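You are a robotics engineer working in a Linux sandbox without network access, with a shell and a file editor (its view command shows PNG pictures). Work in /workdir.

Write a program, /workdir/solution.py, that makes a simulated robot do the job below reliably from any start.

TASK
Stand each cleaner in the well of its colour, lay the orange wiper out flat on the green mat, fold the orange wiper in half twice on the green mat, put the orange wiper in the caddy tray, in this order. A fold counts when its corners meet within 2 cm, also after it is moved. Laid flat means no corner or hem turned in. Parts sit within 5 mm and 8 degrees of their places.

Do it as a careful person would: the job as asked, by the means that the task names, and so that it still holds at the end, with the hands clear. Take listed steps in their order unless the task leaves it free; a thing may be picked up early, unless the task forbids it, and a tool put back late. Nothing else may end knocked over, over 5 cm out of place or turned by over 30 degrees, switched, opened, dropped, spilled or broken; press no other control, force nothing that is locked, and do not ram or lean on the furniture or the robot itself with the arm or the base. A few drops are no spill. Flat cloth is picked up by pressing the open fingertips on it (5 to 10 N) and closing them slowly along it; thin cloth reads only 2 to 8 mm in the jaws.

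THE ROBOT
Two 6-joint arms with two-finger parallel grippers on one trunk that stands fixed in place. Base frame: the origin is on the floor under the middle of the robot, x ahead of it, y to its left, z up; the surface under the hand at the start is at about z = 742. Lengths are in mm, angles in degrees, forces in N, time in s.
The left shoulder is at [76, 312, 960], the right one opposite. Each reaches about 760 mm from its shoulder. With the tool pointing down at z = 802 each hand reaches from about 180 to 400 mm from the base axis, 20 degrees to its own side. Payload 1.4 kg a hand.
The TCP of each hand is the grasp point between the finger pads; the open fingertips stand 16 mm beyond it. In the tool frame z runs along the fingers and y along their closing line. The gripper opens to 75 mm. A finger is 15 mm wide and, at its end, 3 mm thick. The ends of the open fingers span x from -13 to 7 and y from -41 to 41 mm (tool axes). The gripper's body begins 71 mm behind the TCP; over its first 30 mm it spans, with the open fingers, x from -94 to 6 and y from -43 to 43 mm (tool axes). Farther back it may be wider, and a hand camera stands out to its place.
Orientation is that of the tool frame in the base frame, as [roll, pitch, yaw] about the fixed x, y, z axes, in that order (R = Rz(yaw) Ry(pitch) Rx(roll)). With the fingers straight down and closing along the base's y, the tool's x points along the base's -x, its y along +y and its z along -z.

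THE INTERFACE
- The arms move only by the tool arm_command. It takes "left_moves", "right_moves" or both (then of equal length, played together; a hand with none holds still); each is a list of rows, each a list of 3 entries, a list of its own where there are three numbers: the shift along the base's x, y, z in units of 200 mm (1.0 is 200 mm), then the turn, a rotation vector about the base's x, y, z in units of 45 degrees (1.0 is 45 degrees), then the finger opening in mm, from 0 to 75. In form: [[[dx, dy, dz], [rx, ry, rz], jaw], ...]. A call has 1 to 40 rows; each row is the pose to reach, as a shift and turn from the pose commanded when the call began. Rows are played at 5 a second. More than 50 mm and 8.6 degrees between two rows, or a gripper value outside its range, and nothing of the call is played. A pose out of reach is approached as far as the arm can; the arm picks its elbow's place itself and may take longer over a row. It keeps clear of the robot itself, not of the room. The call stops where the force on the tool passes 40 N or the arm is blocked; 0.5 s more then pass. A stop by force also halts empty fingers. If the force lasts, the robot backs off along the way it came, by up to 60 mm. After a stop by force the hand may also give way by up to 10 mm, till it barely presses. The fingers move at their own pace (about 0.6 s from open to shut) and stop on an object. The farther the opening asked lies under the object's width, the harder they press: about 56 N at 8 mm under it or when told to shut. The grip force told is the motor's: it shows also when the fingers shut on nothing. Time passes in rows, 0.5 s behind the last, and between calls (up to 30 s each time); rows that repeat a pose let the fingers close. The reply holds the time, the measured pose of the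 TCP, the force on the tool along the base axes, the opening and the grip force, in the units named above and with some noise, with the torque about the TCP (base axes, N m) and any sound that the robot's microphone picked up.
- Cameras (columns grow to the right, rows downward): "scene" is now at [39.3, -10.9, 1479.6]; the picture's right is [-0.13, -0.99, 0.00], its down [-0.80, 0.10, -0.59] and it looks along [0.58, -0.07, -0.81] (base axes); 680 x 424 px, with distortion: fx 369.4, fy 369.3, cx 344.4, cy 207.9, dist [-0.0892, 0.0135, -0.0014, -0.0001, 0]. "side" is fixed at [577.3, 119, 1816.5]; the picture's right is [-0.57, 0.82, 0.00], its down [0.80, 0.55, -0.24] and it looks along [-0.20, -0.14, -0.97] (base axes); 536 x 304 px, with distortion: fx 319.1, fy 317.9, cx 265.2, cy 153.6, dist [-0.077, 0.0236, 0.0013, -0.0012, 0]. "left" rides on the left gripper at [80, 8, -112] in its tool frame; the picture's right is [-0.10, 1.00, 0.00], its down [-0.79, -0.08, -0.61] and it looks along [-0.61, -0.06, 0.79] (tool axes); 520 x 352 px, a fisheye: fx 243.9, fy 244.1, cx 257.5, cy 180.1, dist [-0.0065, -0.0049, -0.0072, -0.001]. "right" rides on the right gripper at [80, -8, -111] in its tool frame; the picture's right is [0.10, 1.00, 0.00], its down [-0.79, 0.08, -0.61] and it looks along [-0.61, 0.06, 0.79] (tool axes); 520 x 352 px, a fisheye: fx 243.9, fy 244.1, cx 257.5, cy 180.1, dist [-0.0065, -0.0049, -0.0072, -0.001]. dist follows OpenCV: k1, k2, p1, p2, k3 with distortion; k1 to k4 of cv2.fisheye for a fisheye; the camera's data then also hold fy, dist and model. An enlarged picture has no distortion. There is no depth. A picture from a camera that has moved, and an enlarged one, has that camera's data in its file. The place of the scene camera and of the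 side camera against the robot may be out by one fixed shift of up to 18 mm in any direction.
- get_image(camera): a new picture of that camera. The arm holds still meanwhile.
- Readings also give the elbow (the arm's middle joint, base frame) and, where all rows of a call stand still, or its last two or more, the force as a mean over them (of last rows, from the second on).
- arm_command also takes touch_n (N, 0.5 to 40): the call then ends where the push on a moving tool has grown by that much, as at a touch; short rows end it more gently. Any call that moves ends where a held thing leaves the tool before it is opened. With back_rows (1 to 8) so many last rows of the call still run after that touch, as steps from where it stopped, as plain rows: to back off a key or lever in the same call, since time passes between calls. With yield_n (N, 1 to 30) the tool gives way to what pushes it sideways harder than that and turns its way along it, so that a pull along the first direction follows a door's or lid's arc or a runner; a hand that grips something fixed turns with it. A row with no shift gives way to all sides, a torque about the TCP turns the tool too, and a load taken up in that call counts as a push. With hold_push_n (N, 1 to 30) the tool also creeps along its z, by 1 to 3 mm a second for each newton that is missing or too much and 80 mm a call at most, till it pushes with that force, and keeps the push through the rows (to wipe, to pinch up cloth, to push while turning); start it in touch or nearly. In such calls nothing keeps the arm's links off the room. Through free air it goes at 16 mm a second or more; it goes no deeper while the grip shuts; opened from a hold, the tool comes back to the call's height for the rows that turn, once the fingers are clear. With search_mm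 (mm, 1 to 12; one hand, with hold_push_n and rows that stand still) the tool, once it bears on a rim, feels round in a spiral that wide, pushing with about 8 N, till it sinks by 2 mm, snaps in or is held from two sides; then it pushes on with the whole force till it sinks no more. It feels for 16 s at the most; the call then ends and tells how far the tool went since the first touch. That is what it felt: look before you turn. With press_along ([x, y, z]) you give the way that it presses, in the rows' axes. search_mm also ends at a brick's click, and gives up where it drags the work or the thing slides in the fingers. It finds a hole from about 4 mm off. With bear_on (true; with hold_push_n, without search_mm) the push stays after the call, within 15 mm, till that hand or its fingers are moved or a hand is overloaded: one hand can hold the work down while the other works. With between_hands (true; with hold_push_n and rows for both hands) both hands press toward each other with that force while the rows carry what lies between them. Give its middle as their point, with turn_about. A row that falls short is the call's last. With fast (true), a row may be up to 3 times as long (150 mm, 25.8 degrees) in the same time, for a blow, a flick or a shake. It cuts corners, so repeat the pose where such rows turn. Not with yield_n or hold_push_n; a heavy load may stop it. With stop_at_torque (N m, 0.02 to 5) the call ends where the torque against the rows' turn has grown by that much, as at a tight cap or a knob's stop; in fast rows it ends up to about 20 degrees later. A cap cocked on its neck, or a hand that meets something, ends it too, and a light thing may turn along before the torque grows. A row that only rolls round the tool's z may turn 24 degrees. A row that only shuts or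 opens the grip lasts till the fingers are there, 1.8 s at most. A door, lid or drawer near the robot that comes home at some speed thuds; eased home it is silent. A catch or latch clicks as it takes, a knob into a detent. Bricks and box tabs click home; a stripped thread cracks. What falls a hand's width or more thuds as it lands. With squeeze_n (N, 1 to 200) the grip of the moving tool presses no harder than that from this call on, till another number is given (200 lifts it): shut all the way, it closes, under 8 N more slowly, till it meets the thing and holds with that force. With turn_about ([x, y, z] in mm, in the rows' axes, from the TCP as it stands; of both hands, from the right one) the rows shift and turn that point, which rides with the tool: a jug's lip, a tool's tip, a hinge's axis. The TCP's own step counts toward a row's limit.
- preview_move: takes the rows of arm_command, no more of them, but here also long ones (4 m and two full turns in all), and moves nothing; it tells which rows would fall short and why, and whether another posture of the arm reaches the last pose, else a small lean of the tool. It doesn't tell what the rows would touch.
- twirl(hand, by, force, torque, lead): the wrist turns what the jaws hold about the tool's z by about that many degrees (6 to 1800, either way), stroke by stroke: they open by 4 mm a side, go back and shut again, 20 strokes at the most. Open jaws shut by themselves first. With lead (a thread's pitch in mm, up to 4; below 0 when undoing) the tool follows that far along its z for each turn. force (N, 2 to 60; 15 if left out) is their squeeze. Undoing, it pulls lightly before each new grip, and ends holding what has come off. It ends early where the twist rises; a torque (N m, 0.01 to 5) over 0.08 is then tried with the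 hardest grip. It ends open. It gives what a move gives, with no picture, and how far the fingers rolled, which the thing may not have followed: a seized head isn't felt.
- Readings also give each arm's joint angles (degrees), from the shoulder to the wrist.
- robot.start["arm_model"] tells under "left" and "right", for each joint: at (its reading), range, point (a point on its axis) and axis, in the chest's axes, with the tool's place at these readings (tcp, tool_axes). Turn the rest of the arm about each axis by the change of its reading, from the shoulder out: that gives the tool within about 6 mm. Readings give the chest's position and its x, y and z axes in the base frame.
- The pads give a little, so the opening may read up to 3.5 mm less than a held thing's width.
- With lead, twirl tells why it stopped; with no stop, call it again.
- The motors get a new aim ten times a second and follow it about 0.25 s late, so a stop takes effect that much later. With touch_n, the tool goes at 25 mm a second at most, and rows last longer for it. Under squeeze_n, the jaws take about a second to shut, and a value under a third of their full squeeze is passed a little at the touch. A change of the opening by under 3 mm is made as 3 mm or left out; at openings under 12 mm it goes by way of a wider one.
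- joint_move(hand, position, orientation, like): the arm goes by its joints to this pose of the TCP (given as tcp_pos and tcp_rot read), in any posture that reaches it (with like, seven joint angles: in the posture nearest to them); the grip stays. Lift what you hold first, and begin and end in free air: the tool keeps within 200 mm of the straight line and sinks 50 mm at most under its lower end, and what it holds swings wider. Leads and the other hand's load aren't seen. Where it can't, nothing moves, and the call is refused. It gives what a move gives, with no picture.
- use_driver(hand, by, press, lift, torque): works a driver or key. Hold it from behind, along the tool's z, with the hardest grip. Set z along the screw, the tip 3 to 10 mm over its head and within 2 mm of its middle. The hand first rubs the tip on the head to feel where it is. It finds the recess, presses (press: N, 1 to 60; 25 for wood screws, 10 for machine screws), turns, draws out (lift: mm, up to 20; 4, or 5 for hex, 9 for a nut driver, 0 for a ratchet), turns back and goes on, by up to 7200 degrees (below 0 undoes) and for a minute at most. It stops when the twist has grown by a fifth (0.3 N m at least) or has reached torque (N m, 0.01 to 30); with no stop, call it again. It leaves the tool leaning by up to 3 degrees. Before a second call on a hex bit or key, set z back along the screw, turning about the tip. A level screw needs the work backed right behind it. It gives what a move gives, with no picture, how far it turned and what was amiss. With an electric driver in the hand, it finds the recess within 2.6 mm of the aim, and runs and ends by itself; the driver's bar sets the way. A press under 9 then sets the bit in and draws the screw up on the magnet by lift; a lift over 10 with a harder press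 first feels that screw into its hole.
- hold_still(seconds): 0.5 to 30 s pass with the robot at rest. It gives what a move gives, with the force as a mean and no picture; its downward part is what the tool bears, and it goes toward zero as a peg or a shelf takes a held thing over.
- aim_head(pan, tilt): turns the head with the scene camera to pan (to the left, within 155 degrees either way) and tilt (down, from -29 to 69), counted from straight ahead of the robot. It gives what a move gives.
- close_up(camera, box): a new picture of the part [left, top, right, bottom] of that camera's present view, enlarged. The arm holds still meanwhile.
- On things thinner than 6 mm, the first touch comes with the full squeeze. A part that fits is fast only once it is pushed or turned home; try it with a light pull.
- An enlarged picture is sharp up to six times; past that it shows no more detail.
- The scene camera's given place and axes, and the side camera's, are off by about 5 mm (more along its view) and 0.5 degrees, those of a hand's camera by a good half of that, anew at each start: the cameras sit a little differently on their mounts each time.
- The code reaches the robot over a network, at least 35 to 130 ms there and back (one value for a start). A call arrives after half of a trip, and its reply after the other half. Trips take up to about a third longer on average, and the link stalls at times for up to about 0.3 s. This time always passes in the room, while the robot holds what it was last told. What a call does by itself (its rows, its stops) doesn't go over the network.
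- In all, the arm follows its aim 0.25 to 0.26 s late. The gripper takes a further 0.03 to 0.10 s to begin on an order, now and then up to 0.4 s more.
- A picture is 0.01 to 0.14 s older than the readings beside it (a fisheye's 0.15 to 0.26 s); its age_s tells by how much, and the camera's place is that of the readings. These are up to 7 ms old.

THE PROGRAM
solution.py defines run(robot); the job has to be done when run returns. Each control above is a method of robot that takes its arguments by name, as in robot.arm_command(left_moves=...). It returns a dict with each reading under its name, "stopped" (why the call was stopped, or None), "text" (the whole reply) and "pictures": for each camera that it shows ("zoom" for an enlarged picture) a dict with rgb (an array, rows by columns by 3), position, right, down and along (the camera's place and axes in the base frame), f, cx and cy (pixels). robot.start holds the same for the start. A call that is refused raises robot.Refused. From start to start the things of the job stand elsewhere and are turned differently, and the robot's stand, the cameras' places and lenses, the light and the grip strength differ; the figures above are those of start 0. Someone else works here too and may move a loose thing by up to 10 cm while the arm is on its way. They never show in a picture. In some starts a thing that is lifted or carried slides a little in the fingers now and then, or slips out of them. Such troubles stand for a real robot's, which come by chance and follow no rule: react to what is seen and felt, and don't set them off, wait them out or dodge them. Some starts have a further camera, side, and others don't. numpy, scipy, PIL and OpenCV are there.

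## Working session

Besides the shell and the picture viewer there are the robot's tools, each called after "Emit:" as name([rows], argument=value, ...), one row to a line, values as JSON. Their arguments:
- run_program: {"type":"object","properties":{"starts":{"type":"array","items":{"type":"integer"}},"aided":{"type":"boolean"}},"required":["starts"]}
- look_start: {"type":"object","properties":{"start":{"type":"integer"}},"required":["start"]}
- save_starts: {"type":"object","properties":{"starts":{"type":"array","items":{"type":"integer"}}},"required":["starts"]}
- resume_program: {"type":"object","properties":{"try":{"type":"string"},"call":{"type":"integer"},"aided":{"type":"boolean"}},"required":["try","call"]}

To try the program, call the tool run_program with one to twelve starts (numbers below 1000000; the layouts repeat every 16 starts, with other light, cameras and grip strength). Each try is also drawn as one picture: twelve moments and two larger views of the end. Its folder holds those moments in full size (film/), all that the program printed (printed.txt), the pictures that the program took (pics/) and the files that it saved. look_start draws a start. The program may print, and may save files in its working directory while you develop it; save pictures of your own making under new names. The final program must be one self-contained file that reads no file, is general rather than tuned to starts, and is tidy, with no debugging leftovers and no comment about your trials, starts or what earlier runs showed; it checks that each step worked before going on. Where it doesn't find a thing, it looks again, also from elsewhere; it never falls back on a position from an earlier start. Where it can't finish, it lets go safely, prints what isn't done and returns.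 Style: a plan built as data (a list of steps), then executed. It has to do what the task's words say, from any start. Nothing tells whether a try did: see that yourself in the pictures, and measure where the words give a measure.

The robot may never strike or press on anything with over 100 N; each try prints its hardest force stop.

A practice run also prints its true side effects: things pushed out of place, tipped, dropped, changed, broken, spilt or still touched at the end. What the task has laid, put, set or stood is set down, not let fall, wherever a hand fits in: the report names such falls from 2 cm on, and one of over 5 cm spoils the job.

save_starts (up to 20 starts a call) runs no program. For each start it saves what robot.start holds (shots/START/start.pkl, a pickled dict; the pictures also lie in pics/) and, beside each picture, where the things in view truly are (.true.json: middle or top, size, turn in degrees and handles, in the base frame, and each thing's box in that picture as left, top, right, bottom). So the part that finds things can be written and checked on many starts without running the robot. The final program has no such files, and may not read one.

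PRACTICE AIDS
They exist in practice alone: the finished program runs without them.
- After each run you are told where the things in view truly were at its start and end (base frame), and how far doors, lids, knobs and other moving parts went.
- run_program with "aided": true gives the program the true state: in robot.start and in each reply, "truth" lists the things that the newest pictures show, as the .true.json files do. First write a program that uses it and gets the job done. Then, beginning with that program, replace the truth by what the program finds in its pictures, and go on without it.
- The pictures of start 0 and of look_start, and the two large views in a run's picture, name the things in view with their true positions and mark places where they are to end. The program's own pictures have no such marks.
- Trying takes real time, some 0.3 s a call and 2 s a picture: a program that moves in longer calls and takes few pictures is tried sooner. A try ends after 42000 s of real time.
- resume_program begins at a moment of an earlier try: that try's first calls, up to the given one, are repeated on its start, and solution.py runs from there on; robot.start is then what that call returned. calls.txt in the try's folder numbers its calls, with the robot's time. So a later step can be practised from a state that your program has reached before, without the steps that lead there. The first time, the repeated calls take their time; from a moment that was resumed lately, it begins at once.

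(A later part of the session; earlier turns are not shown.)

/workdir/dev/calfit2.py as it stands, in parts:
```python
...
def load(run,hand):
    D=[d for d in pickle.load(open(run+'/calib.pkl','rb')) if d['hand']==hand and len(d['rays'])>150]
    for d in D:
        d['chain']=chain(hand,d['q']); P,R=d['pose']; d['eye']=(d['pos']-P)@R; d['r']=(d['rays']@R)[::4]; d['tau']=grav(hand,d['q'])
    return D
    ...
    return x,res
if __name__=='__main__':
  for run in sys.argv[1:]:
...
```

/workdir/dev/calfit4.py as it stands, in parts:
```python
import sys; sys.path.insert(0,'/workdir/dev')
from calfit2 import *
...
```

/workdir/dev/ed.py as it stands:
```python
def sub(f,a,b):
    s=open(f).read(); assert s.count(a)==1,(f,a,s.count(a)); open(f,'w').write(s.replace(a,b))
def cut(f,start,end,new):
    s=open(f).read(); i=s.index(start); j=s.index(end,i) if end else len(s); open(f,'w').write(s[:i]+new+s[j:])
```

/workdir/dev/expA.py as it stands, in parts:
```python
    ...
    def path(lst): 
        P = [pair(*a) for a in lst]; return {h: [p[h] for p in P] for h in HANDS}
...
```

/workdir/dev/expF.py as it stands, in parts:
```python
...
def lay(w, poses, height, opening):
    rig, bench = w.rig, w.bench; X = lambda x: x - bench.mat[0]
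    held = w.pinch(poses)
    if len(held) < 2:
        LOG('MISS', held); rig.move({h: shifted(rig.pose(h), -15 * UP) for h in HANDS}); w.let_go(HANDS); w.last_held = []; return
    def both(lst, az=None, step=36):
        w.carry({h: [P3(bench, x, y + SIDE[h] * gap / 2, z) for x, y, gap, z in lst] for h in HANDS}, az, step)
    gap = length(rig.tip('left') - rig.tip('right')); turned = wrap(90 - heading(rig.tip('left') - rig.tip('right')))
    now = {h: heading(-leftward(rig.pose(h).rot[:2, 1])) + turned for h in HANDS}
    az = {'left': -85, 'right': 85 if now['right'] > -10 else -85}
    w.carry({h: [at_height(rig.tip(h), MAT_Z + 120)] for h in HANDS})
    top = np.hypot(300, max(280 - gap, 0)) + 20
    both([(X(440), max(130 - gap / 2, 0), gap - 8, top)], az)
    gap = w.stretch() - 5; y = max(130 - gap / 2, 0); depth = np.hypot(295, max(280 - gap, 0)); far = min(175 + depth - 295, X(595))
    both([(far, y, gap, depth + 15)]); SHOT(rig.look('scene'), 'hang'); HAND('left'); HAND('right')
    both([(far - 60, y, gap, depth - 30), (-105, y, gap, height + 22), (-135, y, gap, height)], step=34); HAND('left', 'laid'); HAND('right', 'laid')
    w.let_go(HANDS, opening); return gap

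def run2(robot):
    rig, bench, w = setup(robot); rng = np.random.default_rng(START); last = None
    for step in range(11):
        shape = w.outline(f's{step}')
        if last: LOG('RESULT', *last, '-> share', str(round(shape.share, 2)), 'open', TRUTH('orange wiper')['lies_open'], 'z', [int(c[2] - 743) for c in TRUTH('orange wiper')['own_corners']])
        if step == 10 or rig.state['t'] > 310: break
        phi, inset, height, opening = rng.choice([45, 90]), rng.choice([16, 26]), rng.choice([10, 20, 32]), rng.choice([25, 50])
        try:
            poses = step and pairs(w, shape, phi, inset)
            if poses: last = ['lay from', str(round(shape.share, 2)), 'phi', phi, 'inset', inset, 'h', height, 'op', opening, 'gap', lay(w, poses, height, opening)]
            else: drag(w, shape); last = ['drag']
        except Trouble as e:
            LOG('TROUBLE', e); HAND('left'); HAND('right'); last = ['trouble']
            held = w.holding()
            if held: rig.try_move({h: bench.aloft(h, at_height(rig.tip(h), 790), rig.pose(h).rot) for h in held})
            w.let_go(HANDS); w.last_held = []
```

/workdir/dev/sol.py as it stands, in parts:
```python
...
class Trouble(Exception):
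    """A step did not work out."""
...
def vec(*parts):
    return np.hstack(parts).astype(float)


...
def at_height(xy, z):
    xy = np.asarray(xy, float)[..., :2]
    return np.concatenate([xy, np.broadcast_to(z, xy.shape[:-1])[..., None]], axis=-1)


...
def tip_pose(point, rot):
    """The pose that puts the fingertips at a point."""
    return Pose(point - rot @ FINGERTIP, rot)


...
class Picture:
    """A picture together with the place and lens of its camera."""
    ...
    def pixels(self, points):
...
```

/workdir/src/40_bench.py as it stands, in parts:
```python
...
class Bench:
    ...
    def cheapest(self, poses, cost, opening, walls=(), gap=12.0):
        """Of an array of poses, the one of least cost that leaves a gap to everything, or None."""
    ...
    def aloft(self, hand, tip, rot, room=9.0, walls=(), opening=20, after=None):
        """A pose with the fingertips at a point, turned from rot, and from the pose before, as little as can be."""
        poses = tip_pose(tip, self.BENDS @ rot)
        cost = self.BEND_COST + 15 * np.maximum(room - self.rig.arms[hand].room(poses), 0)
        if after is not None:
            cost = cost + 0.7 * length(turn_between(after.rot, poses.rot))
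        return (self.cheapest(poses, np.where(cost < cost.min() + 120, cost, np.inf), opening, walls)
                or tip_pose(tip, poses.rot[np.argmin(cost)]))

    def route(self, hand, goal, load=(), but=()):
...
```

```bash
cd /workdir && python - <<'E'
import sys; sys.path.insert(0,'dev')
from ed import *
sub('src/40_bench.py','''        return (self.cheapest(poses, np.where(cost < cost.min() + 120, cost, np.inf), opening, walls)
                or tip_pose(tip, poses.rot[np.argmin(cost)]))
''','''        cost[cost > cost.min() + 120] = np.inf
        pose = (self.cheapest(poses, cost, opening, walls) or self.cheapest(poses, cost, opening, walls, gap=4)
                or self.cheapest(poses, cost, opening, gap=4))
        if pose is None:
            raise Trouble(f"the {hand} hand has no room at {np.round(tip)}")
        return pose
''')
sub('dev/expF.py','''    both([(far - 60, y, gap, depth - 30), (-105, y, gap, height + 22), (-135, y, gap, height)], step=34)''','''    near = -135 if gap > 230 else max(-135, X(262))
    both([(far - 60, y, gap, depth - 30), (near + 30, y, gap, height + 22), (near, y, gap, height)], step=34)''')
E
./build.sh dev/devtools.py dev/setup.py dev/expF.py; cd /tmp/dry && python t.py | grep -v "^s"; grep TROU dev.log
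```

```text
cpu 2.586409568786621
    left [ 225. -115.  774.] room 36.4 clear 3.9
    right [ 225. -364.  774.] room 19.8 clear 2.8
    left [ 225. -115.  796.] room 32.7 clear 4.1
    right [ 225. -364.  796.] room 20.8 clear 3.4
cpu 2.5911643505096436
    left [225.  85. 774.] room 45.0 clear 3.1
    right [ 225. -164.  774.] room 30.7 clear 2.2
    left [225.  85. 795.] room 46.5 clear 3.3
    right [ 225. -164.  795.] room 32.4 clear 2.3
cpu 2.52219295501709
```

Emit:
run_program(starts=[0,1,2,3,4,5,6,7,8,9,11,14], aided=true)

```text
start 0: the program ran to its end; ended at 331 s after 149 calls; force stops 0; side effects: none; picture: runs/012_start0/film.png
truly, at the start (base frame, mm): contact cleaner can middle [615.0, 213.0, 802.0], turned 18.0 degrees; alcohol bottle middle [652.0, 84.0, 790.0], turned 108.0 degrees; swab tube middle [548.0, 140.0, 785.0], turned -62.0 degrees; grease pen middle [538.0, 192.0, 795.0], turned -80.0 degrees; orange wiper middle [439.0, -210.0, 762.0], its own corners [[526.0, -153.0, 743.0], [497.0, -240.0, 743.0], [386.0, -220.0, 743.0], [422.0, -128.0, 752.0]], 26% lying open; green mat top [410.0, -145.0, 742.0], turned 90.0 degrees; caddy tray top [344.0, 180.0, 744.0], turned 90.0 degrees; blue lead middle [344.0, 483.0, 743.0]; black lead middle [344.0, 381.0, 743.0]; brown lead middle [344.0, 585.0, 743.0]; blue plug middle [472.0, 459.0, 746.0], turned -90.0 degrees; blue plug middle [472.0, 507.0, 746.0], turned -90.0 degrees; black plug middle [472.0, 405.0, 746.0], turned -90.0 degrees; brown plug middle [472.0, 561.0, 746.0], turned -90.0 degrees; black plug middle [472.0, 357.0, 746.0], turned -90.0 degrees; brown plug middle [472.0, 609.0, 746.0], turned -90.0 degrees
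truly, at the end (base frame, mm): contact cleaner can middle [615.0, 213.0, 802.0], turned 18.0 degrees; alcohol bottle middle [652.0, 84.0, 790.0], turned 108.0 degrees; swab tube middle [548.0, 140.0, 785.0], turned -62.0 degrees; grease pen middle [538.0, 192.0, 795.0], turned -80.0 degrees; orange wiper middle [359.0, -119.0, 746.0], its own corners [[451.0, 27.0, 743.0], [481.0, -247.0, 744.0], [287.0, -259.0, 750.0], [265.0, -7.0, 753.0]], 78% lying open; green mat top [410.0, -145.0, 742.0], turned 90.0 degrees; caddy tray top [344.0, 180.0, 744.0], turned 90.0 degrees; blue lead middle [344.0, 483.0, 743.0]; brown lead middle [344.0, 585.0, 743.0]; black lead middle [344.0, 381.0, 743.0]; blue plug middle [472.0, 507.0, 746.0], turned -90.0 degrees; blue plug middle [472.0, 459.0, 746.0], turned -90.0 degrees; blue work t-shirt middle [424.0, -666.0, 786.0], its own corners (two of the hem, then the upper outer ends) [[523.0, -709.0, 742.0], [490.0, -690.0, 741.0], [521.0, -626.0, 770.0], [520.0, -640.0, 744.0]], the middle of its top edge [365.0, -645.0, 819.0], 12% lying open; brown plug middle [472.0, 561.0, 746.0], turned -90.0 degrees; black plug middle [472.0, 405.0, 746.0], turned -90.0 degrees; brown plug middle [472.0, 609.0, 746.0], turned -90.0 degrees

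start 1: the program ran to its end; ended at 317 s after 131 calls; force stops 0; side effects: none; picture: runs/012_start1/film.png
truly, at the start (base frame, mm): contact cleaner can middle [619.0, -45.0, 802.0], turned 47.0 degrees; alcohol bottle middle [634.0, 82.0, 790.0], turned 151.0 degrees; swab tube middle [627.0, -135.0, 785.0], turned 178.0 degrees; grease pen middle [486.0, 128.0, 795.0], turned -60.0 degrees; orange wiper middle [339.0, -208.0, 759.0], its own corners [[448.0, -200.0, 746.0], [380.0, -253.0, 743.0], [254.0, -195.0, 745.0], [343.0, -118.0, 757.0]], 27% lying open; green mat top [360.0, -245.0, 742.0], turned 90.0 degrees; caddy tray top [294.0, 80.0, 744.0], turned 90.0 degrees; blue lead middle [294.0, 383.0, 743.0]; brown lead middle [294.0, 485.0, 743.0]; blue plug middle [422.0, 407.0, 746.0], turned -90.0 degrees; brown plug middle [422.0, 461.0, 746.0], turned -90.0 degrees; black lead middle [294.0, 281.0, 743.0]; blue plug middle [422.0, 359.0, 746.0], turned -90.0 degrees; brown plug middle [422.0, 509.0, 746.0], turned -90.0 degrees; black plug middle [422.0, 305.0, 746.0], turned -90.0 degrees; black plug middle [422.0, 257.0, 746.0], turned -90.0 degrees
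truly, at the end (base frame, mm): contact cleaner can middle [619.0, -45.0, 802.0], turned 47.0 degrees; alcohol bottle middle [634.0, 82.0, 790.0], turned 151.0 degrees; swab tube middle [627.0, -135.0, 785.0], turned 178.0 degrees; grease pen middle [486.0, 128.0, 795.0], turned -60.0 degrees; orange wiper middle [311.0, -241.0, 746.0], its own corners [[278.0, -379.0, 745.0], [231.0, -124.0, 756.0], [416.0, -100.0, 743.0], [418.0, -365.0, 743.0]], 74% lying open; green mat top [360.0, -245.0, 742.0], turned 90.0 degrees; caddy tray top [294.0, 80.0, 744.0], turned 90.0 degrees; brown lead middle [294.0, 485.0, 743.0]; blue lead middle [294.0, 383.0, 743.0]; brown plug middle [422.0, 509.0, 746.0], turned -90.0 degrees; brown plug middle [422.0, 461.0, 746.0], turned -90.0 degrees; blue plug middle [422.0, 407.0, 746.0], turned -90.0 degrees; blue plug middle [422.0, 359.0, 746.0], turned -90.0 degrees; black lead middle [294.0, 281.0, 743.0]; black plug middle [422.0, 305.0, 746.0], turned -90.0 degrees; blue work t-shirt middle [374.0, -766.0, 786.0], its own corners (two of the hem, then the upper outer ends) [[472.0, -809.0, 742.0], [440.0, -790.0, 741.0], [470.0, -726.0, 770.0], [470.0, -741.0, 744.0]], the middle of its top edge [315.0, -745.0, 819.0], 12% lying open

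start 2: the program ran to its end; ended at 311 s after 136 calls; force stops 0; side effects: none; picture: runs/012_start2/film.png
truly, at the start (base frame, mm): contact cleaner can middle [621.0, 71.0, 802.0], turned 49.0 degrees; alcohol bottle middle [662.0, -186.0, 790.0], turned -121.0 degrees; swab tube middle [610.0, -21.0, 785.0], turned -82.0 degrees; grease pen middle [540.0, 108.0, 795.0], turned -113.0 degrees; orange wiper middle [430.0, -224.0, 759.0], its own corners [[546.0, -219.0, 745.0], [480.0, -278.0, 743.0], [341.0, -205.0, 744.0], [394.0, -110.0, 752.0]], 30% lying open; green mat top [410.0, -245.0, 742.0], turned 90.0 degrees; caddy tray top [344.0, 80.0, 744.0], turned 90.0 degrees; blue lead middle [344.0, 383.0, 743.0]; brown lead middle [344.0, 485.0, 743.0]; black lead middle [344.0, 281.0, 743.0]; blue plug middle [472.0, 407.0, 746.0], turned -90.0 degrees; brown plug middle [472.0, 461.0, 746.0], turned -90.0 degrees; blue plug middle [472.0, 359.0, 746.0], turned -90.0 degrees; brown plug middle [472.0, 509.0, 746.0], turned -90.0 degrees; black plug middle [472.0, 305.0, 746.0], turned -90.0 degrees; black plug middle [472.0, 257.0, 746.0], turned -90.0 degrees
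truly, at the end (base frame, mm): contact cleaner can middle [621.0, 71.0, 802.0], turned 49.0 degrees; alcohol bottle middle [662.0, -186.0, 790.0], turned -121.0 degrees; swab tube middle [610.0, -21.0, 785.0], turned -82.0 degrees; grease pen middle [540.0, 108.0, 795.0], turned -113.0 degrees; orange wiper middle [323.0, -236.0, 748.0], its own corners [[396.0, -389.0, 743.0], [444.0, -111.0, 754.0], [290.0, -86.0, 745.0], [281.0, -367.0, 747.0]], 61% lying open; green mat top [410.0, -245.0, 742.0], turned 90.0 degrees; caddy tray top [344.0, 80.0, 744.0], turned 90.0 degrees; brown lead middle [344.0, 485.0, 743.0]; blue lead middle [344.0, 383.0, 743.0]; brown plug middle [472.0, 509.0, 746.0], turned -90.0 degrees; brown plug middle [472.0, 461.0, 746.0], turned -90.0 degrees; blue plug middle [472.0, 407.0, 746.0], turned -90.0 degrees; black lead middle [344.0, 281.0, 743.0]; blue plug middle [472.0, 359.0, 746.0], turned -90.0 degrees; black plug middle [472.0, 305.0, 746.0], turned -90.0 degrees; blue work t-shirt middle [424.0, -766.0, 786.0], its own corners (two of the hem, then the upper outer ends) [[522.0, -809.0, 742.0], [490.0, -790.0, 741.0], [520.0, -726.0, 770.0], [520.0, -741.0, 744.0]], the middle of its top edge [365.0, -745.0, 819.0], 12% lying open

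start 3: the program ran to its end; ended at 318 s after 134 calls; force stops 0; side effects: none; picture: runs/012_start3/film.png
truly, at the start (base frame, mm): contact cleaner can middle [503.0, 42.0, 802.0], turned 78.0 degrees; alcohol bottle middle [603.0, 73.0, 790.0], turned 135.0 degrees; swab tube middle [517.0, 159.0, 785.0], turned -176.0 degrees; grease pen middle [502.0, 112.0, 795.0], turned -76.0 degrees; orange wiper middle [415.0, -214.0, 759.0], its own corners [[509.0, -150.0, 743.0], [477.0, -241.0, 743.0], [357.0, -245.0, 743.0], [383.0, -133.0, 766.0]], 29% lying open; green mat top [360.0, -195.0, 742.0], turned 90.0 degrees; caddy tray top [294.0, 130.0, 744.0], turned 90.0 degrees; blue lead middle [294.0, 433.0, 743.0]; brown lead middle [294.0, 535.0, 743.0]; black lead middle [294.0, 331.0, 743.0]; blue plug middle [422.0, 457.0, 746.0], turned -90.0 degrees; blue plug middle [422.0, 409.0, 746.0], turned -90.0 degrees; brown plug middle [422.0, 511.0, 746.0], turned -90.0 degrees; black plug middle [422.0, 355.0, 746.0], turned -90.0 degrees; brown plug middle [422.0, 559.0, 746.0], turned -90.0 degrees; black plug middle [422.0, 307.0, 746.0], turned -90.0 degrees
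truly, at the end (base frame, mm): contact cleaner can middle [503.0, 42.0, 802.0], turned 78.0 degrees; alcohol bottle middle [603.0, 73.0, 790.0], turned 135.0 degrees; swab tube middle [517.0, 159.0, 785.0], turned -176.0 degrees; grease pen middle [502.0, 112.0, 795.0], turned -76.0 degrees; orange wiper middle [320.0, -188.0, 748.0], its own corners [[438.0, -321.0, 761.0], [199.0, -331.0, 757.0], [189.0, -47.0, 761.0], [449.0, -64.0, 747.0]], 84% lying open; green mat top [360.0, -195.0, 742.0], turned 90.0 degrees; caddy tray top [294.0, 130.0, 744.0], turned 90.0 degrees; brown lead middle [294.0, 535.0, 743.0]; blue lead middle [294.0, 433.0, 743.0]; brown plug middle [422.0, 511.0, 746.0], turned -90.0 degrees; blue plug middle [422.0, 457.0, 746.0], turned -90.0 degrees; brown plug middle [422.0, 559.0, 746.0], turned -90.0 degrees; blue plug middle [422.0, 409.0, 746.0], turned -90.0 degrees; black lead middle [294.0, 331.0, 743.0]; black plug middle [422.0, 355.0, 746.0], turned -90.0 degrees; blue work t-shirt middle [374.0, -716.0, 786.0], its own corners (two of the hem, then the upper outer ends) [[472.0, -759.0, 742.0], [440.0, -740.0, 741.0], [470.0, -676.0, 770.0], [470.0, -691.0, 744.0]], the middle of its top edge [315.0, -695.0, 819.0], 12% lying open

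start 4: the program ran to its end; ended at 325 s after 141 calls; force stops 0; side effects: none; picture: runs/012_start4/film.png
truly, at the start (base frame, mm): contact cleaner can middle [597.0, 49.0, 802.0], turned 171.0 degrees; alcohol bottle middle [563.0, 124.0, 790.0], turned -55.0 degrees; swab tube middle [652.0, 206.0, 785.0], turned 133.0 degrees; grease pen middle [546.0, 229.0, 795.0], turned -71.0 degrees; orange wiper middle [374.0, -259.0, 764.0], its own corners [[440.0, -171.0, 743.0], [433.0, -275.0, 743.0], [349.0, -303.0, 743.0], [384.0, -199.0, 774.0]], 25% lying open; green mat top [360.0, -195.0, 742.0], turned 90.0 degrees; caddy tray top [294.0, 130.0, 744.0], turned 90.0 degrees; blue lead middle [294.0, 433.0, 743.0]; brown lead middle [294.0, 535.0, 743.0]; black lead middle [294.0, 331.0, 743.0]; blue plug middle [422.0, 457.0, 746.0], turned -90.0 degrees; blue plug middle [422.0, 409.0, 746.0], turned -90.0 degrees; brown plug middle [422.0, 511.0, 746.0], turned -90.0 degrees; black plug middle [422.0, 355.0, 746.0], turned -90.0 degrees; brown plug middle [422.0, 559.0, 746.0], turned -90.0 degrees; black plug middle [422.0, 307.0, 746.0], turned -90.0 degrees
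truly, at the end (base frame, mm): contact cleaner can middle [597.0, 49.0, 802.0], turned 171.0 degrees; alcohol bottle middle [563.0, 124.0, 790.0], turned -55.0 degrees; swab tube middle [652.0, 206.0, 785.0], turned 133.0 degrees; grease pen middle [546.0, 229.0, 795.0], turned -71.0 degrees; orange wiper middle [341.0, -189.0, 746.0], its own corners [[282.0, -56.0, 745.0], [268.0, -311.0, 755.0], [415.0, -338.0, 747.0], [424.0, -49.0, 754.0]], 71% lying open; green mat top [360.0, -195.0, 742.0], turned 90.0 degrees; caddy tray top [294.0, 130.0, 744.0], turned 90.0 degrees; brown lead middle [294.0, 535.0, 743.0]; blue lead middle [294.0, 433.0, 743.0]; brown plug middle [422.0, 511.0, 746.0], turned -90.0 degrees; blue plug middle [422.0, 457.0, 746.0], turned -90.0 degrees; brown plug middle [422.0, 559.0, 746.0], turned -90.0 degrees; blue plug middle [422.0, 409.0, 746.0], turned -90.0 degrees; black lead middle [294.0, 331.0, 743.0]; black plug middle [422.0, 355.0, 746.0], turned -90.0 degrees; blue work t-shirt middle [374.0, -716.0, 786.0], its own corners (two of the hem, then the upper outer ends) [[472.0, -759.0, 742.0], [440.0, -740.0, 741.0], [470.0, -676.0, 770.0], [470.0, -691.0, 744.0]], the middle of its top edge [315.0, -695.0, 819.0], 12% lying open

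start 5: the program ran to its end; ended at 328 s after 130 calls; force stops 0; side effects: none; picture: runs/012_start5/film.png
truly, at the start (base frame, mm): contact cleaner can middle [640.0, 18.0, 802.0], turned 154.0 degrees; alcohol bottle middle [683.0, 240.0, 790.0], turned -113.0 degrees; swab tube middle [545.0, 165.0, 785.0], turned 22.0 degrees; grease pen middle [657.0, 171.0, 795.0], turned -68.0 degrees; orange wiper middle [361.0, -152.0, 758.0], its own corners [[442.0, -71.0, 743.0], [426.0, -159.0, 743.0], [303.0, -197.0, 743.0], [318.0, -79.0, 757.0]], 27% lying open; green mat top [410.0, -145.0, 742.0], turned 90.0 degrees; caddy tray top [344.0, 180.0, 744.0], turned 90.0 degrees; blue lead middle [344.0, 483.0, 743.0]; black lead middle [344.0, 381.0, 743.0]; brown lead middle [344.0, 585.0, 743.0]; blue plug middle [472.0, 459.0, 746.0], turned -90.0 degrees; blue plug middle [472.0, 507.0, 746.0], turned -90.0 degrees; black plug middle [472.0, 405.0, 746.0], turned -90.0 degrees; brown plug middle [472.0, 561.0, 746.0], turned -90.0 degrees; black plug middle [472.0, 357.0, 746.0], turned -90.0 degrees; brown plug middle [472.0, 609.0, 746.0], turned -90.0 degrees
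truly, at the end (base frame, mm): contact cleaner can middle [640.0, 18.0, 802.0], turned 154.0 degrees; alcohol bottle middle [683.0, 240.0, 790.0], turned -113.0 degrees; swab tube middle [545.0, 165.0, 785.0], turned 22.0 degrees; grease pen middle [657.0, 171.0, 795.0], turned -68.0 degrees; orange wiper middle [340.0, -143.0, 747.0], its own corners [[450.0, 6.0, 753.0], [279.0, -14.0, 750.0], [298.0, -294.0, 761.0], [468.0, -257.0, 752.0]], 72% lying open; green mat top [410.0, -145.0, 742.0], turned 90.0 degrees; caddy tray top [344.0, 180.0, 744.0], turned 90.0 degrees; blue lead middle [344.0, 483.0, 743.0]; brown lead middle [344.0, 585.0, 743.0]; black lead middle [344.0, 381.0, 743.0]; blue plug middle [472.0, 507.0, 746.0], turned -90.0 degrees; blue plug middle [472.0, 459.0, 746.0], turned -90.0 degrees; blue work t-shirt middle [424.0, -666.0, 786.0], its own corners (two of the hem, then the upper outer ends) [[523.0, -709.0, 742.0], [490.0, -690.0, 741.0], [521.0, -626.0, 770.0], [520.0, -640.0, 744.0]], the middle of its top edge [365.0, -645.0, 819.0], 12% lying open; brown plug middle [472.0, 561.0, 746.0], turned -90.0 degrees; black plug middle [472.0, 405.0, 746.0], turned -90.0 degrees; brown plug middle [472.0, 609.0, 746.0], turned -90.0 degrees

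start 6: the program ran to its end; ended at 338 s after 139 calls; force stops 0; side effects: none; picture: runs/012_start6/film.png
truly, at the start (base frame, mm): contact cleaner can middle [587.0, 210.0, 802.0], turned 2.0 degrees; alcohol bottle middle [613.0, 108.0, 790.0], turned 24.0 degrees; swab tube middle [500.0, 161.0, 785.0], turned -124.0 degrees; grease pen middle [533.0, 257.0, 795.0], turned -84.0 degrees; orange wiper middle [363.0, -131.0, 758.0], its own corners [[467.0, -79.0, 747.0], [429.0, -154.0, 743.0], [305.0, -154.0, 743.0], [248.0, -85.0, 743.0]], 30% lying open; green mat top [360.0, -145.0, 742.0], turned 90.0 degrees; caddy tray top [294.0, 180.0, 744.0], turned 90.0 degrees; blue lead middle [294.0, 483.0, 743.0]; black lead middle [294.0, 381.0, 743.0]; brown lead middle [294.0, 585.0, 743.0]; blue plug middle [422.0, 459.0, 746.0], turned -90.0 degrees; blue plug middle [422.0, 507.0, 746.0], turned -90.0 degrees; black plug middle [422.0, 405.0, 746.0], turned -90.0 degrees; brown plug middle [422.0, 561.0, 746.0], turned -90.0 degrees; black plug middle [422.0, 357.0, 746.0], turned -90.0 degrees; brown plug middle [422.0, 609.0, 746.0], turned -90.0 degrees
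truly, at the end (base frame, mm): contact cleaner can middle [587.0, 210.0, 802.0], turned 2.0 degrees; alcohol bottle middle [613.0, 108.0, 790.0], turned 24.0 degrees; swab tube middle [500.0, 161.0, 785.0], turned -124.0 degrees; grease pen middle [533.0, 257.0, 795.0], turned -84.0 degrees; orange wiper middle [333.0, -140.0, 747.0], its own corners [[271.0, -9.0, 788.0], [432.0, -22.0, 754.0], [402.0, -292.0, 743.0], [267.0, -248.0, 766.0]], 69% lying open; green mat top [360.0, -145.0, 742.0], turned 90.0 degrees; caddy tray top [294.0, 180.0, 744.0], turned 90.0 degrees; blue lead middle [294.0, 483.0, 743.0]; brown lead middle [294.0, 585.0, 743.0]; black lead middle [294.0, 381.0, 743.0]; blue plug middle [422.0, 507.0, 746.0], turned -90.0 degrees; blue plug middle [422.0, 459.0, 746.0], turned -90.0 degrees; brown plug middle [422.0, 561.0, 746.0], turned -90.0 degrees; blue work t-shirt middle [374.0, -666.0, 786.0], its own corners (two of the hem, then the upper outer ends) [[472.0, -709.0, 742.0], [440.0, -690.0, 741.0], [470.0, -626.0, 770.0], [470.0, -641.0, 744.0]], the middle of its top edge [315.0, -645.0, 819.0], 12% lying open; black plug middle [422.0, 405.0, 746.0], turned -90.0 degrees; brown plug middle [422.0, 609.0, 746.0], turned -90.0 degrees

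start 7: the program ran to its end; ended at 319 s after 141 calls; force stops 5, the hardest at 57 N; side effects: none; picture: runs/012_start7/film.png
truly, at the start (base frame, mm): contact cleaner can middle [645.0, 67.0, 802.0], turned -102.0 degrees; alcohol bottle middle [666.0, 193.0, 790.0], turned 33.0 degrees; swab tube middle [633.0, 260.0, 785.0], turned -95.0 degrees; grease pen middle [547.0, 226.0, 795.0], turned -104.0 degrees; orange wiper middle [417.0, -176.0, 760.0], its own corners [[520.0, -158.0, 743.0], [464.0, -223.0, 743.0], [378.0, -210.0, 743.0], [403.0, -65.0, 752.0]], 25% lying open; green mat top [410.0, -145.0, 742.0], turned 90.0 degrees; caddy tray top [344.0, 180.0, 744.0], turned 90.0 degrees; blue lead middle [344.0, 483.0, 743.0]; black lead middle [344.0, 381.0, 743.0]; brown lead middle [344.0, 585.0, 743.0]; blue plug middle [472.0, 459.0, 746.0], turned -90.0 degrees; blue plug middle [472.0, 507.0, 746.0], turned -90.0 degrees; black plug middle [472.0, 405.0, 746.0], turned -90.0 degrees; brown plug middle [472.0, 561.0, 746.0], turned -90.0 degrees; black plug middle [472.0, 357.0, 746.0], turned -90.0 degrees; brown plug middle [472.0, 609.0, 746.0], turned -90.0 degrees
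truly, at the end (base frame, mm): contact cleaner can middle [645.0, 67.0, 802.0], turned -102.0 degrees; alcohol bottle middle [666.0, 193.0, 790.0], turned 33.0 degrees; swab tube middle [633.0, 260.0, 785.0], turned -95.0 degrees; grease pen middle [547.0, 226.0, 795.0], turned -104.0 degrees; orange wiper middle [382.0, -125.0, 748.0], its own corners [[481.0, 14.0, 743.0], [297.0, 1.0, 744.0], [294.0, -231.0, 766.0], [499.0, -271.0, 750.0]], 75% lying open; green mat top [410.0, -145.0, 742.0], turned 90.0 degrees; caddy tray top [344.0, 180.0, 744.0], turned 90.0 degrees; blue lead middle [344.0, 483.0, 743.0]; brown lead middle [344.0, 585.0, 743.0]; black lead middle [344.0, 381.0, 743.0]; blue plug middle [472.0, 507.0, 746.0], turned -90.0 degrees; blue plug middle [472.0, 459.0, 746.0], turned -90.0 degrees; blue work t-shirt middle [424.0, -666.0, 786.0], its own corners (two of the hem, then the upper outer ends) [[522.0, -709.0, 742.0], [490.0, -690.0, 741.0], [520.0, -626.0, 770.0], [520.0, -641.0, 744.0]], the middle of its top edge [365.0, -645.0, 819.0], 12% lying open; brown plug middle [472.0, 561.0, 746.0], turned -90.0 degrees; black plug middle [472.0, 405.0, 746.0], turned -90.0 degrees; brown plug middle [472.0, 609.0, 746.0], turned -90.0 degrees

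start 8: the program ran to its end; ended at 327 s after 142 calls; force stops 0; side effects: none; picture: runs/012_start8/film.png
truly, at the start (base frame, mm): contact cleaner can middle [688.0, 130.0, 802.0], turned 134.0 degrees; alcohol bottle middle [607.0, 212.0, 790.0], turned -26.0 degrees; swab tube middle [502.0, 162.0, 785.0], turned -116.0 degrees; grease pen middle [617.0, 310.0, 795.0], turned -88.0 degrees; orange wiper middle [334.0, -63.0, 764.0], its own corners [[382.0, 26.0, 750.0], [389.0, -71.0, 743.0], [308.0, -124.0, 743.0], [319.0, 15.0, 789.0]], 21% lying open; green mat top [360.0, -95.0, 742.0], turned 90.0 degrees; caddy tray top [294.0, 230.0, 744.0], turned 90.0 degrees; cleaning caddy middle [325.0, 230.0, 759.0], turned -90.0 degrees; black plug middle [422.0, 407.0, 746.0], turned -90.0 degrees; black lead middle [294.0, 431.0, 743.0]; black plug middle [422.0, 455.0, 746.0], turned -90.0 degrees; blue plug middle [422.0, 509.0, 746.0], turned -90.0 degrees; blue lead middle [294.0, 533.0, 743.0]; blue plug middle [422.0, 557.0, 746.0], turned -90.0 degrees; brown plug middle [422.0, 611.0, 746.0], turned -90.0 degrees; brown lead middle [294.0, 635.0, 743.0]
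truly, at the end (base frame, mm): contact cleaner can middle [688.0, 130.0, 802.0], turned 134.0 degrees; alcohol bottle middle [607.0, 212.0, 790.0], turned -26.0 degrees; swab tube middle [502.0, 162.0, 785.0], turned -116.0 degrees; grease pen middle [617.0, 310.0, 795.0], turned -88.0 degrees; orange wiper middle [343.0, -56.0, 750.0], its own corners [[261.0, -205.0, 755.0], [255.0, 50.0, 753.0], [458.0, 45.0, 743.0], [443.0, -161.0, 757.0]], 62% lying open; green mat top [360.0, -95.0, 742.0], turned 90.0 degrees; caddy tray top [294.0, 230.0, 744.0], turned 90.0 degrees; blue work t-shirt middle [374.0, -616.0, 786.0], its own corners (two of the hem, then the upper outer ends) [[472.0, -659.0, 742.0], [440.0, -640.0, 741.0], [471.0, -576.0, 770.0], [470.0, -591.0, 744.0]], the middle of its top edge [315.0, -595.0, 819.0], 12% lying open; blue lead middle [294.0, 533.0, 743.0]; black lead middle [294.0, 431.0, 743.0]; blue plug middle [422.0, 509.0, 746.0], turned -90.0 degrees; black plug middle [422.0, 455.0, 746.0], turned -90.0 degrees; blue plug middle [422.0, 557.0, 746.0], turned -90.0 degrees; black plug middle [422.0, 407.0, 746.0], turned -90.0 degrees; brown lead middle [294.0, 635.0, 743.0]; brown plug middle [422.0, 611.0, 746.0], turned -90.0 degrees

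start 9: the program ran to its end; ended at 337 s after 160 calls; force stops 0; side effects: none; picture: runs/012_start9/film.png
truly, at the start (base frame, mm): contact cleaner can middle [624.0, 85.0, 802.0], turned 12.0 degrees; alcohol bottle middle [555.0, 56.0, 790.0], turned 8.0 degrees; swab tube middle [574.0, 169.0, 785.0], turned -34.0 degrees; grease pen middle [667.0, 160.0, 795.0], turned -120.0 degrees; orange wiper middle [423.0, -177.0, 762.0], its own corners [[484.0, -103.0, 751.0], [480.0, -197.0, 743.0], [365.0, -209.0, 743.0], [421.0, -99.0, 752.0]], 22% lying open; green mat top [410.0, -195.0, 742.0], turned 90.0 degrees; caddy tray top [344.0, 130.0, 744.0], turned 90.0 degrees; blue lead middle [344.0, 433.0, 743.0]; brown lead middle [344.0, 535.0, 743.0]; black lead middle [344.0, 331.0, 743.0]; blue plug middle [472.0, 457.0, 746.0], turned -90.0 degrees; blue plug middle [472.0, 409.0, 746.0], turned -90.0 degrees; brown plug middle [472.0, 511.0, 746.0], turned -90.0 degrees; black plug middle [472.0, 355.0, 746.0], turned -90.0 degrees; brown plug middle [472.0, 559.0, 746.0], turned -90.0 degrees; black plug middle [472.0, 307.0, 746.0], turned -90.0 degrees
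truly, at the end (base frame, mm): contact cleaner can middle [624.0, 85.0, 802.0], turned 12.0 degrees; alcohol bottle middle [555.0, 56.0, 790.0], turned 8.0 degrees; swab tube middle [574.0, 169.0, 785.0], turned -34.0 degrees; grease pen middle [667.0, 160.0, 795.0], turned -120.0 degrees; orange wiper middle [370.0, -179.0, 746.0], its own corners [[471.0, -321.0, 745.0], [463.0, -45.0, 753.0], [289.0, -47.0, 745.0], [290.0, -309.0, 744.0]], 75% lying open; green mat top [410.0, -195.0, 742.0], turned 90.0 degrees; caddy tray top [344.0, 130.0, 744.0], turned 90.0 degrees; brown lead middle [344.0, 535.0, 743.0]; blue lead middle [344.0, 433.0, 743.0]; brown plug middle [472.0, 511.0, 746.0], turned -90.0 degrees; blue plug middle [472.0, 457.0, 746.0], turned -90.0 degrees; black lead middle [344.0, 331.0, 743.0]; brown plug middle [472.0, 559.0, 746.0], turned -90.0 degrees; blue plug middle [472.0, 409.0, 746.0], turned -90.0 degrees; black plug middle [472.0, 355.0, 746.0], turned -90.0 degrees; blue work t-shirt middle [424.0, -716.0, 786.0], its own corners (two of the hem, then the upper outer ends) [[522.0, -759.0, 742.0], [490.0, -740.0, 741.0], [520.0, -676.0, 770.0], [520.0, -691.0, 744.0]], the middle of its top edge [365.0, -695.0, 819.0], 12% lying open

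start 11: the program ran to its end; ended at 314 s after 146 calls; force stops 0; side effects: none; picture: runs/012_start11/film.png
truly, at the start (base frame, mm): contact cleaner can middle [611.0, 264.0, 802.0], turned -97.0 degrees; alcohol bottle middle [505.0, 226.0, 790.0], turned -3.0 degrees; swab tube middle [613.0, 140.0, 785.0], turned 56.0 degrees; grease pen middle [596.0, 347.0, 795.0], turned -112.0 degrees; orange wiper middle [417.0, -51.0, 760.0], its own corners [[508.0, -3.0, 756.0], [471.0, -87.0, 743.0], [354.0, -55.0, 743.0], [382.0, 34.0, 744.0]], 23% lying open; green mat top [360.0, -45.0, 742.0], turned 90.0 degrees; caddy tray top [294.0, 280.0, 744.0], turned 90.0 degrees; black lead middle [294.0, 481.0, 743.0]; blue lead middle [294.0, 583.0, 743.0]; brown lead middle [294.0, 685.0, 743.0]; black plug middle [422.0, 505.0, 746.0], turned -90.0 degrees; blue plug middle [422.0, 559.0, 746.0], turned -90.0 degrees; black plug middle [422.0, 457.0, 746.0], turned -90.0 degrees; blue plug middle [422.0, 607.0, 746.0], turned -90.0 degrees; brown plug middle [422.0, 661.0, 746.0], turned -90.0 degrees; cleaning caddy middle [325.0, 280.0, 759.0], turned -90.0 degrees
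truly, at the end (base frame, mm): contact cleaner can middle [611.0, 264.0, 802.0], turned -97.0 degrees; alcohol bottle middle [505.0, 226.0, 790.0], turned -3.0 degrees; swab tube middle [613.0, 140.0, 785.0], turned 56.0 degrees; grease pen middle [596.0, 347.0, 795.0], turned -112.0 degrees; orange wiper middle [314.0, -29.0, 748.0], its own corners [[390.0, -162.0, 747.0], [427.0, 115.0, 743.0], [226.0, 114.0, 745.0], [274.0, -155.0, 756.0]], 69% lying open; green mat top [360.0, -45.0, 742.0], turned 90.0 degrees; caddy tray top [294.0, 280.0, 744.0], turned 90.0 degrees; blue work t-shirt middle [374.0, -566.0, 786.0], its own corners (two of the hem, then the upper outer ends) [[472.0, -609.0, 742.0], [440.0, -590.0, 741.0], [470.0, -526.0, 770.0], [470.0, -541.0, 744.0]], the middle of its top edge [315.0, -545.0, 819.0], 12% lying open; black lead middle [294.0, 481.0, 743.0]; blue lead middle [294.0, 583.0, 743.0]; black plug middle [422.0, 505.0, 746.0], turned -90.0 degrees; black plug middle [422.0, 457.0, 746.0], turned -90.0 degrees; blue plug middle [422.0, 559.0, 746.0], turned -90.0 degrees; blue plug middle [422.0, 607.0, 746.0], turned -90.0 degrees; brown lead middle [294.0, 685.0, 743.0]; brown plug middle [422.0, 661.0, 746.0], turned -90.0 degrees

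start 14: the program ran to its end; ended at 348 s after 148 calls; force stops 0; side effects: none; picture: runs/012_start14/film.png
truly, at the start (base frame, mm): contact cleaner can middle [682.0, 131.0, 802.0], turned 47.0 degrees; alcohol bottle middle [740.0, 215.0, 790.0], turned 22.0 degrees; swab tube middle [551.0, 196.0, 785.0], turned 41.0 degrees; grease pen middle [540.0, 322.0, 795.0], turned -89.0 degrees; orange wiper middle [376.0, -100.0, 767.0], its own corners [[460.0, -80.0, 743.0], [405.0, -141.0, 743.0], [326.0, -117.0, 778.0], [401.0, -23.0, 752.0]], 18% lying open; green mat top [410.0, -95.0, 742.0], turned 90.0 degrees; caddy tray top [344.0, 230.0, 744.0], turned 90.0 degrees; cleaning caddy middle [375.0, 230.0, 759.0], turned -90.0 degrees; black lead middle [344.0, 431.0, 743.0]; black plug middle [472.0, 407.0, 746.0], turned -90.0 degrees; black plug middle [472.0, 455.0, 746.0], turned -90.0 degrees; blue plug middle [472.0, 509.0, 746.0], turned -90.0 degrees; blue lead middle [344.0, 533.0, 743.0]; blue plug middle [472.0, 557.0, 746.0], turned -90.0 degrees
truly, at the end (base frame, mm): contact cleaner can middle [682.0, 131.0, 802.0], turned 47.0 degrees; alcohol bottle middle [740.0, 215.0, 790.0], turned 22.0 degrees; swab tube middle [551.0, 196.0, 785.0], turned 41.0 degrees; grease pen middle [540.0, 322.0, 795.0], turned -89.0 degrees; orange wiper middle [368.0, -91.0, 746.0], its own corners [[284.0, 59.0, 745.0], [503.0, 31.0, 754.0], [465.0, -238.0, 743.0], [271.0, -207.0, 744.0]], 79% lying open; green mat top [410.0, -95.0, 742.0], turned 90.0 degrees; caddy tray top [344.0, 230.0, 744.0], turned 90.0 degrees; blue lead middle [344.0, 533.0, 743.0]; black lead middle [344.0, 431.0, 743.0]; blue work t-shirt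 middle [424.0, -616.0, 786.0], its own corners (two of the hem, then the upper outer ends) [[522.0, -659.0, 742.0], [490.0, -640.0, 741.0], [520.0, -576.0, 770.0], [520.0, -591.0, 744.0]], the middle of its top edge [365.0, -595.0, 819.0], 12% lying open; brown lead middle [344.0, 635.0, 743.0]; blue plug middle [472.0, 509.0, 746.0], turned -90.0 degrees; black plug middle [472.0, 455.0, 746.0], turned -90.0 degrees; blue plug middle [472.0, 557.0, 746.0], turned -90.0 degrees; black plug middle [472.0, 407.0, 746.0], turned -90.0 degrees; brown plug middle [472.0, 611.0, 746.0], turned -90.0 degrees
```

```bash
cd /workdir; cat > dev/strip.py <<'E'
"""top-down strips of the outline pictures: strip.py run cols scale starts...  (one row a start)"""
import sys,glob,pickle; sys.path.insert(0,'/workdir/dev')
from sol import *
from PIL import Image
def loadshot(f):
    d=pickle.load(open(f,'rb')); p=Picture.__new__(Picture); p.__dict__.update(d['pic']); p.rgb=cv2.imdecode(d['png'],1); return p,d
def topdown(f,scale=.42,ext=(-210,220,-290,230)):
    p,d=loadshot(f); mat=d['extra']['mat']
    xs=np.arange(ext[1],ext[0],-1/scale); ys=np.arange(ext[3],ext[2],-1/scale); G=np.stack(np.meshgrid(xs,ys,indexing='ij'),-1)+mat
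    px=p.pixels(at_height(G,745.)).astype('f4'); im=cv2.remap(cv2.GaussianBlur(p.rgb,(0,0),.4/scale*.6),px[...,0],px[...,1],cv2.INTER_LINEAR)
    to=lambda q:(int(round((ext[3]-(q[1]-mat[1]))*scale)),int(round((ext[1]-(q[0]-mat[0]))*scale)))
    t=d['truth'].get('orange wiper')
    if t and 'green mat' in d['truth']:
        off=mat-d['truth']['green mat']['top'][:2]
        for i,c in enumerate(t['own_corners']): cv2.circle(im,to(vec(c[:2])+off),2,[(255,0,0),(0,0,255),(120,0,0),(0,200,255)][i],-1)
    for q in d['extra'].get('spots',[]): cv2.drawMarker(im,to(q),(0,0,0),cv2.MARKER_TILTED_CROSS,6,1)
    cv2.putText(im,f.split('/')[1].split('start')[1]+' '+f.split('/')[-1][4:-4]+(' %d%%'%(t['lies_open']*(100 if t['lies_open']<=1.01 else 1)) if t else ''),(2,11),0,.38,(0,0,0),1)
    return im,to,d
def shots(run,s): return [f for f in sorted(glob.glob(f'runs/{run}_start{s}/my/*.pkl')) if (pickle.load(open(f,'rb'))['extra'] or {}).get('mat') is not None]
def grid(rows,cols):
    blank=next(r for r in rows if r)[0]*0; out=[]
    for r in rows:
        r=r+[blank]*(-len(r)%cols); out+=[np.hstack(r[i:i+cols]) for i in range(0,len(r),cols)]
    Image.fromarray(np.vstack(out)).save('v/m.png')
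if __name__=='__main__':
    run=sys.argv[1]; a,b=map(int,sys.argv[2].split(':')); scale=float(sys.argv[3])
    starts=sys.argv[4:] or sorted((x.split('start')[1] for x in glob.glob(f'runs/{run}_start*')),key=int)
    rows=[[topdown(f,scale)[0] for f in shots(run,s)[a:b or None]] for s in starts]
    grid(rows,max(map(len,rows)))
E
python dev/strip.py 012 1:10 0.36 0 1 2 3 4 5 6 7; grep -hE "TROUBLE|MISS|CRASH|stop:" runs/012*/dev.log | cut -c1-140
```

```text
[62 t126]   stop: stopped in row 9 (left hand): the held thing left the tool; the commanded pose is now the measured one
[94 t196]   stop: stopped in row 8 (right hand): the held thing left the tool; the commanded pose is now the measured one
[95 t199]   stop: stopped in row 7 (right hand): the held thing left the tool; the commanded pose is now the measured one
[121 t252]   stop: stopped in row 7 (right hand): the held thing left the tool; the commanded pose is now the measured one
[122 t286]   stop: stopped in row 6 (left hand): the held thing left the tool; the commanded pose is now the measured one
[137 t321]   stop: stopped in row 7 (left hand): the held thing left the tool; the commanded pose is now the measured one
[87 t189]   stop: stopped in row 18 (left hand): the arm was blocked (arm near the other arm); the commanded pose is now the measured one
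[87 t189] TROUBLE a move ended early: stopped in row 18 (left hand): the arm was blocked (arm near the other arm); the commanded pose is now
[49 t89]   stop: stopped in row 9 (right hand): the held thing left the tool; the commanded pose is now the measured one
[117 t293]   stop: stopped in row 9 (right hand): the held thing left the tool; the commanded pose is now the measured one
[118 t296]   stop: stopped in row 7 (left hand): the held thing left the tool; the commanded pose is now the measured one
[128 t312]   stop: stopped in row 9 (right hand): the held thing left the tool; the commanded pose is now the measured one
[46 t92]   stop: stopped in row 9 (right hand): the held thing left the tool; the commanded pose is now the measured one
[71 t157] TROUBLE a move ended early: the right hand fell short
[77 t166]   stop: stopped in row 2 (right hand): the force on the tool passed its limit at 43 N (the readings are from after the stop); the 
[77 t166] TROUBLE a move ended early: stopped in row 2 (right hand): the force on the tool passed its limit at 43 N (the readings are from a
[84 t181]   stop: stopped in row 2 (right hand): the force on the tool passed its limit at 48 N (the readings are from after the stop); the 
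[84 t181] TROUBLE a move ended early: stopped in row 2 (right hand): the force on the tool passed its limit at 48 N (the readings are from a
[91 t195]   stop: stopped in row 2 (right hand): the force on the tool passed its limit at 47 N (the readings are from after the stop); the 
[91 t195] TROUBLE a move ended early: stopped in row 2 (right hand): the force on the tool passed its limit at 47 N (the readings are from a
[98 t209]   stop: stopped in row 2 (right hand): the force on the tool passed its limit at 47 N (the readings are from after the stop); the 
[98 t209] TROUBLE a move ended early: stopped in row 2 (right hand): the force on the tool passed its limit at 47 N (the readings are from a
[106 t225]   stop: stopped in row 2 (right hand): the force on the tool passed its limit at 57 N (the readings are from after the stop); the
[106 t225] TROUBLE a move ended early: stopped in row 2 (right hand): the force on the tool passed its limit at 57 N (the readings are from 
[115 t250]   stop: stopped in row 9 (left hand): the held thing left the tool; the commanded pose is now the measured one
[36 t51]   stop: stopped in row 9 (right hand): the held thing left the tool; the commanded pose is now the measured one
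[92 t199] MISS ['right']
[116 t266]   stop: stopped in row 9 (right hand): the held thing left the tool; the commanded pose is now the measured one
[57 t105] MISS ['right']
```

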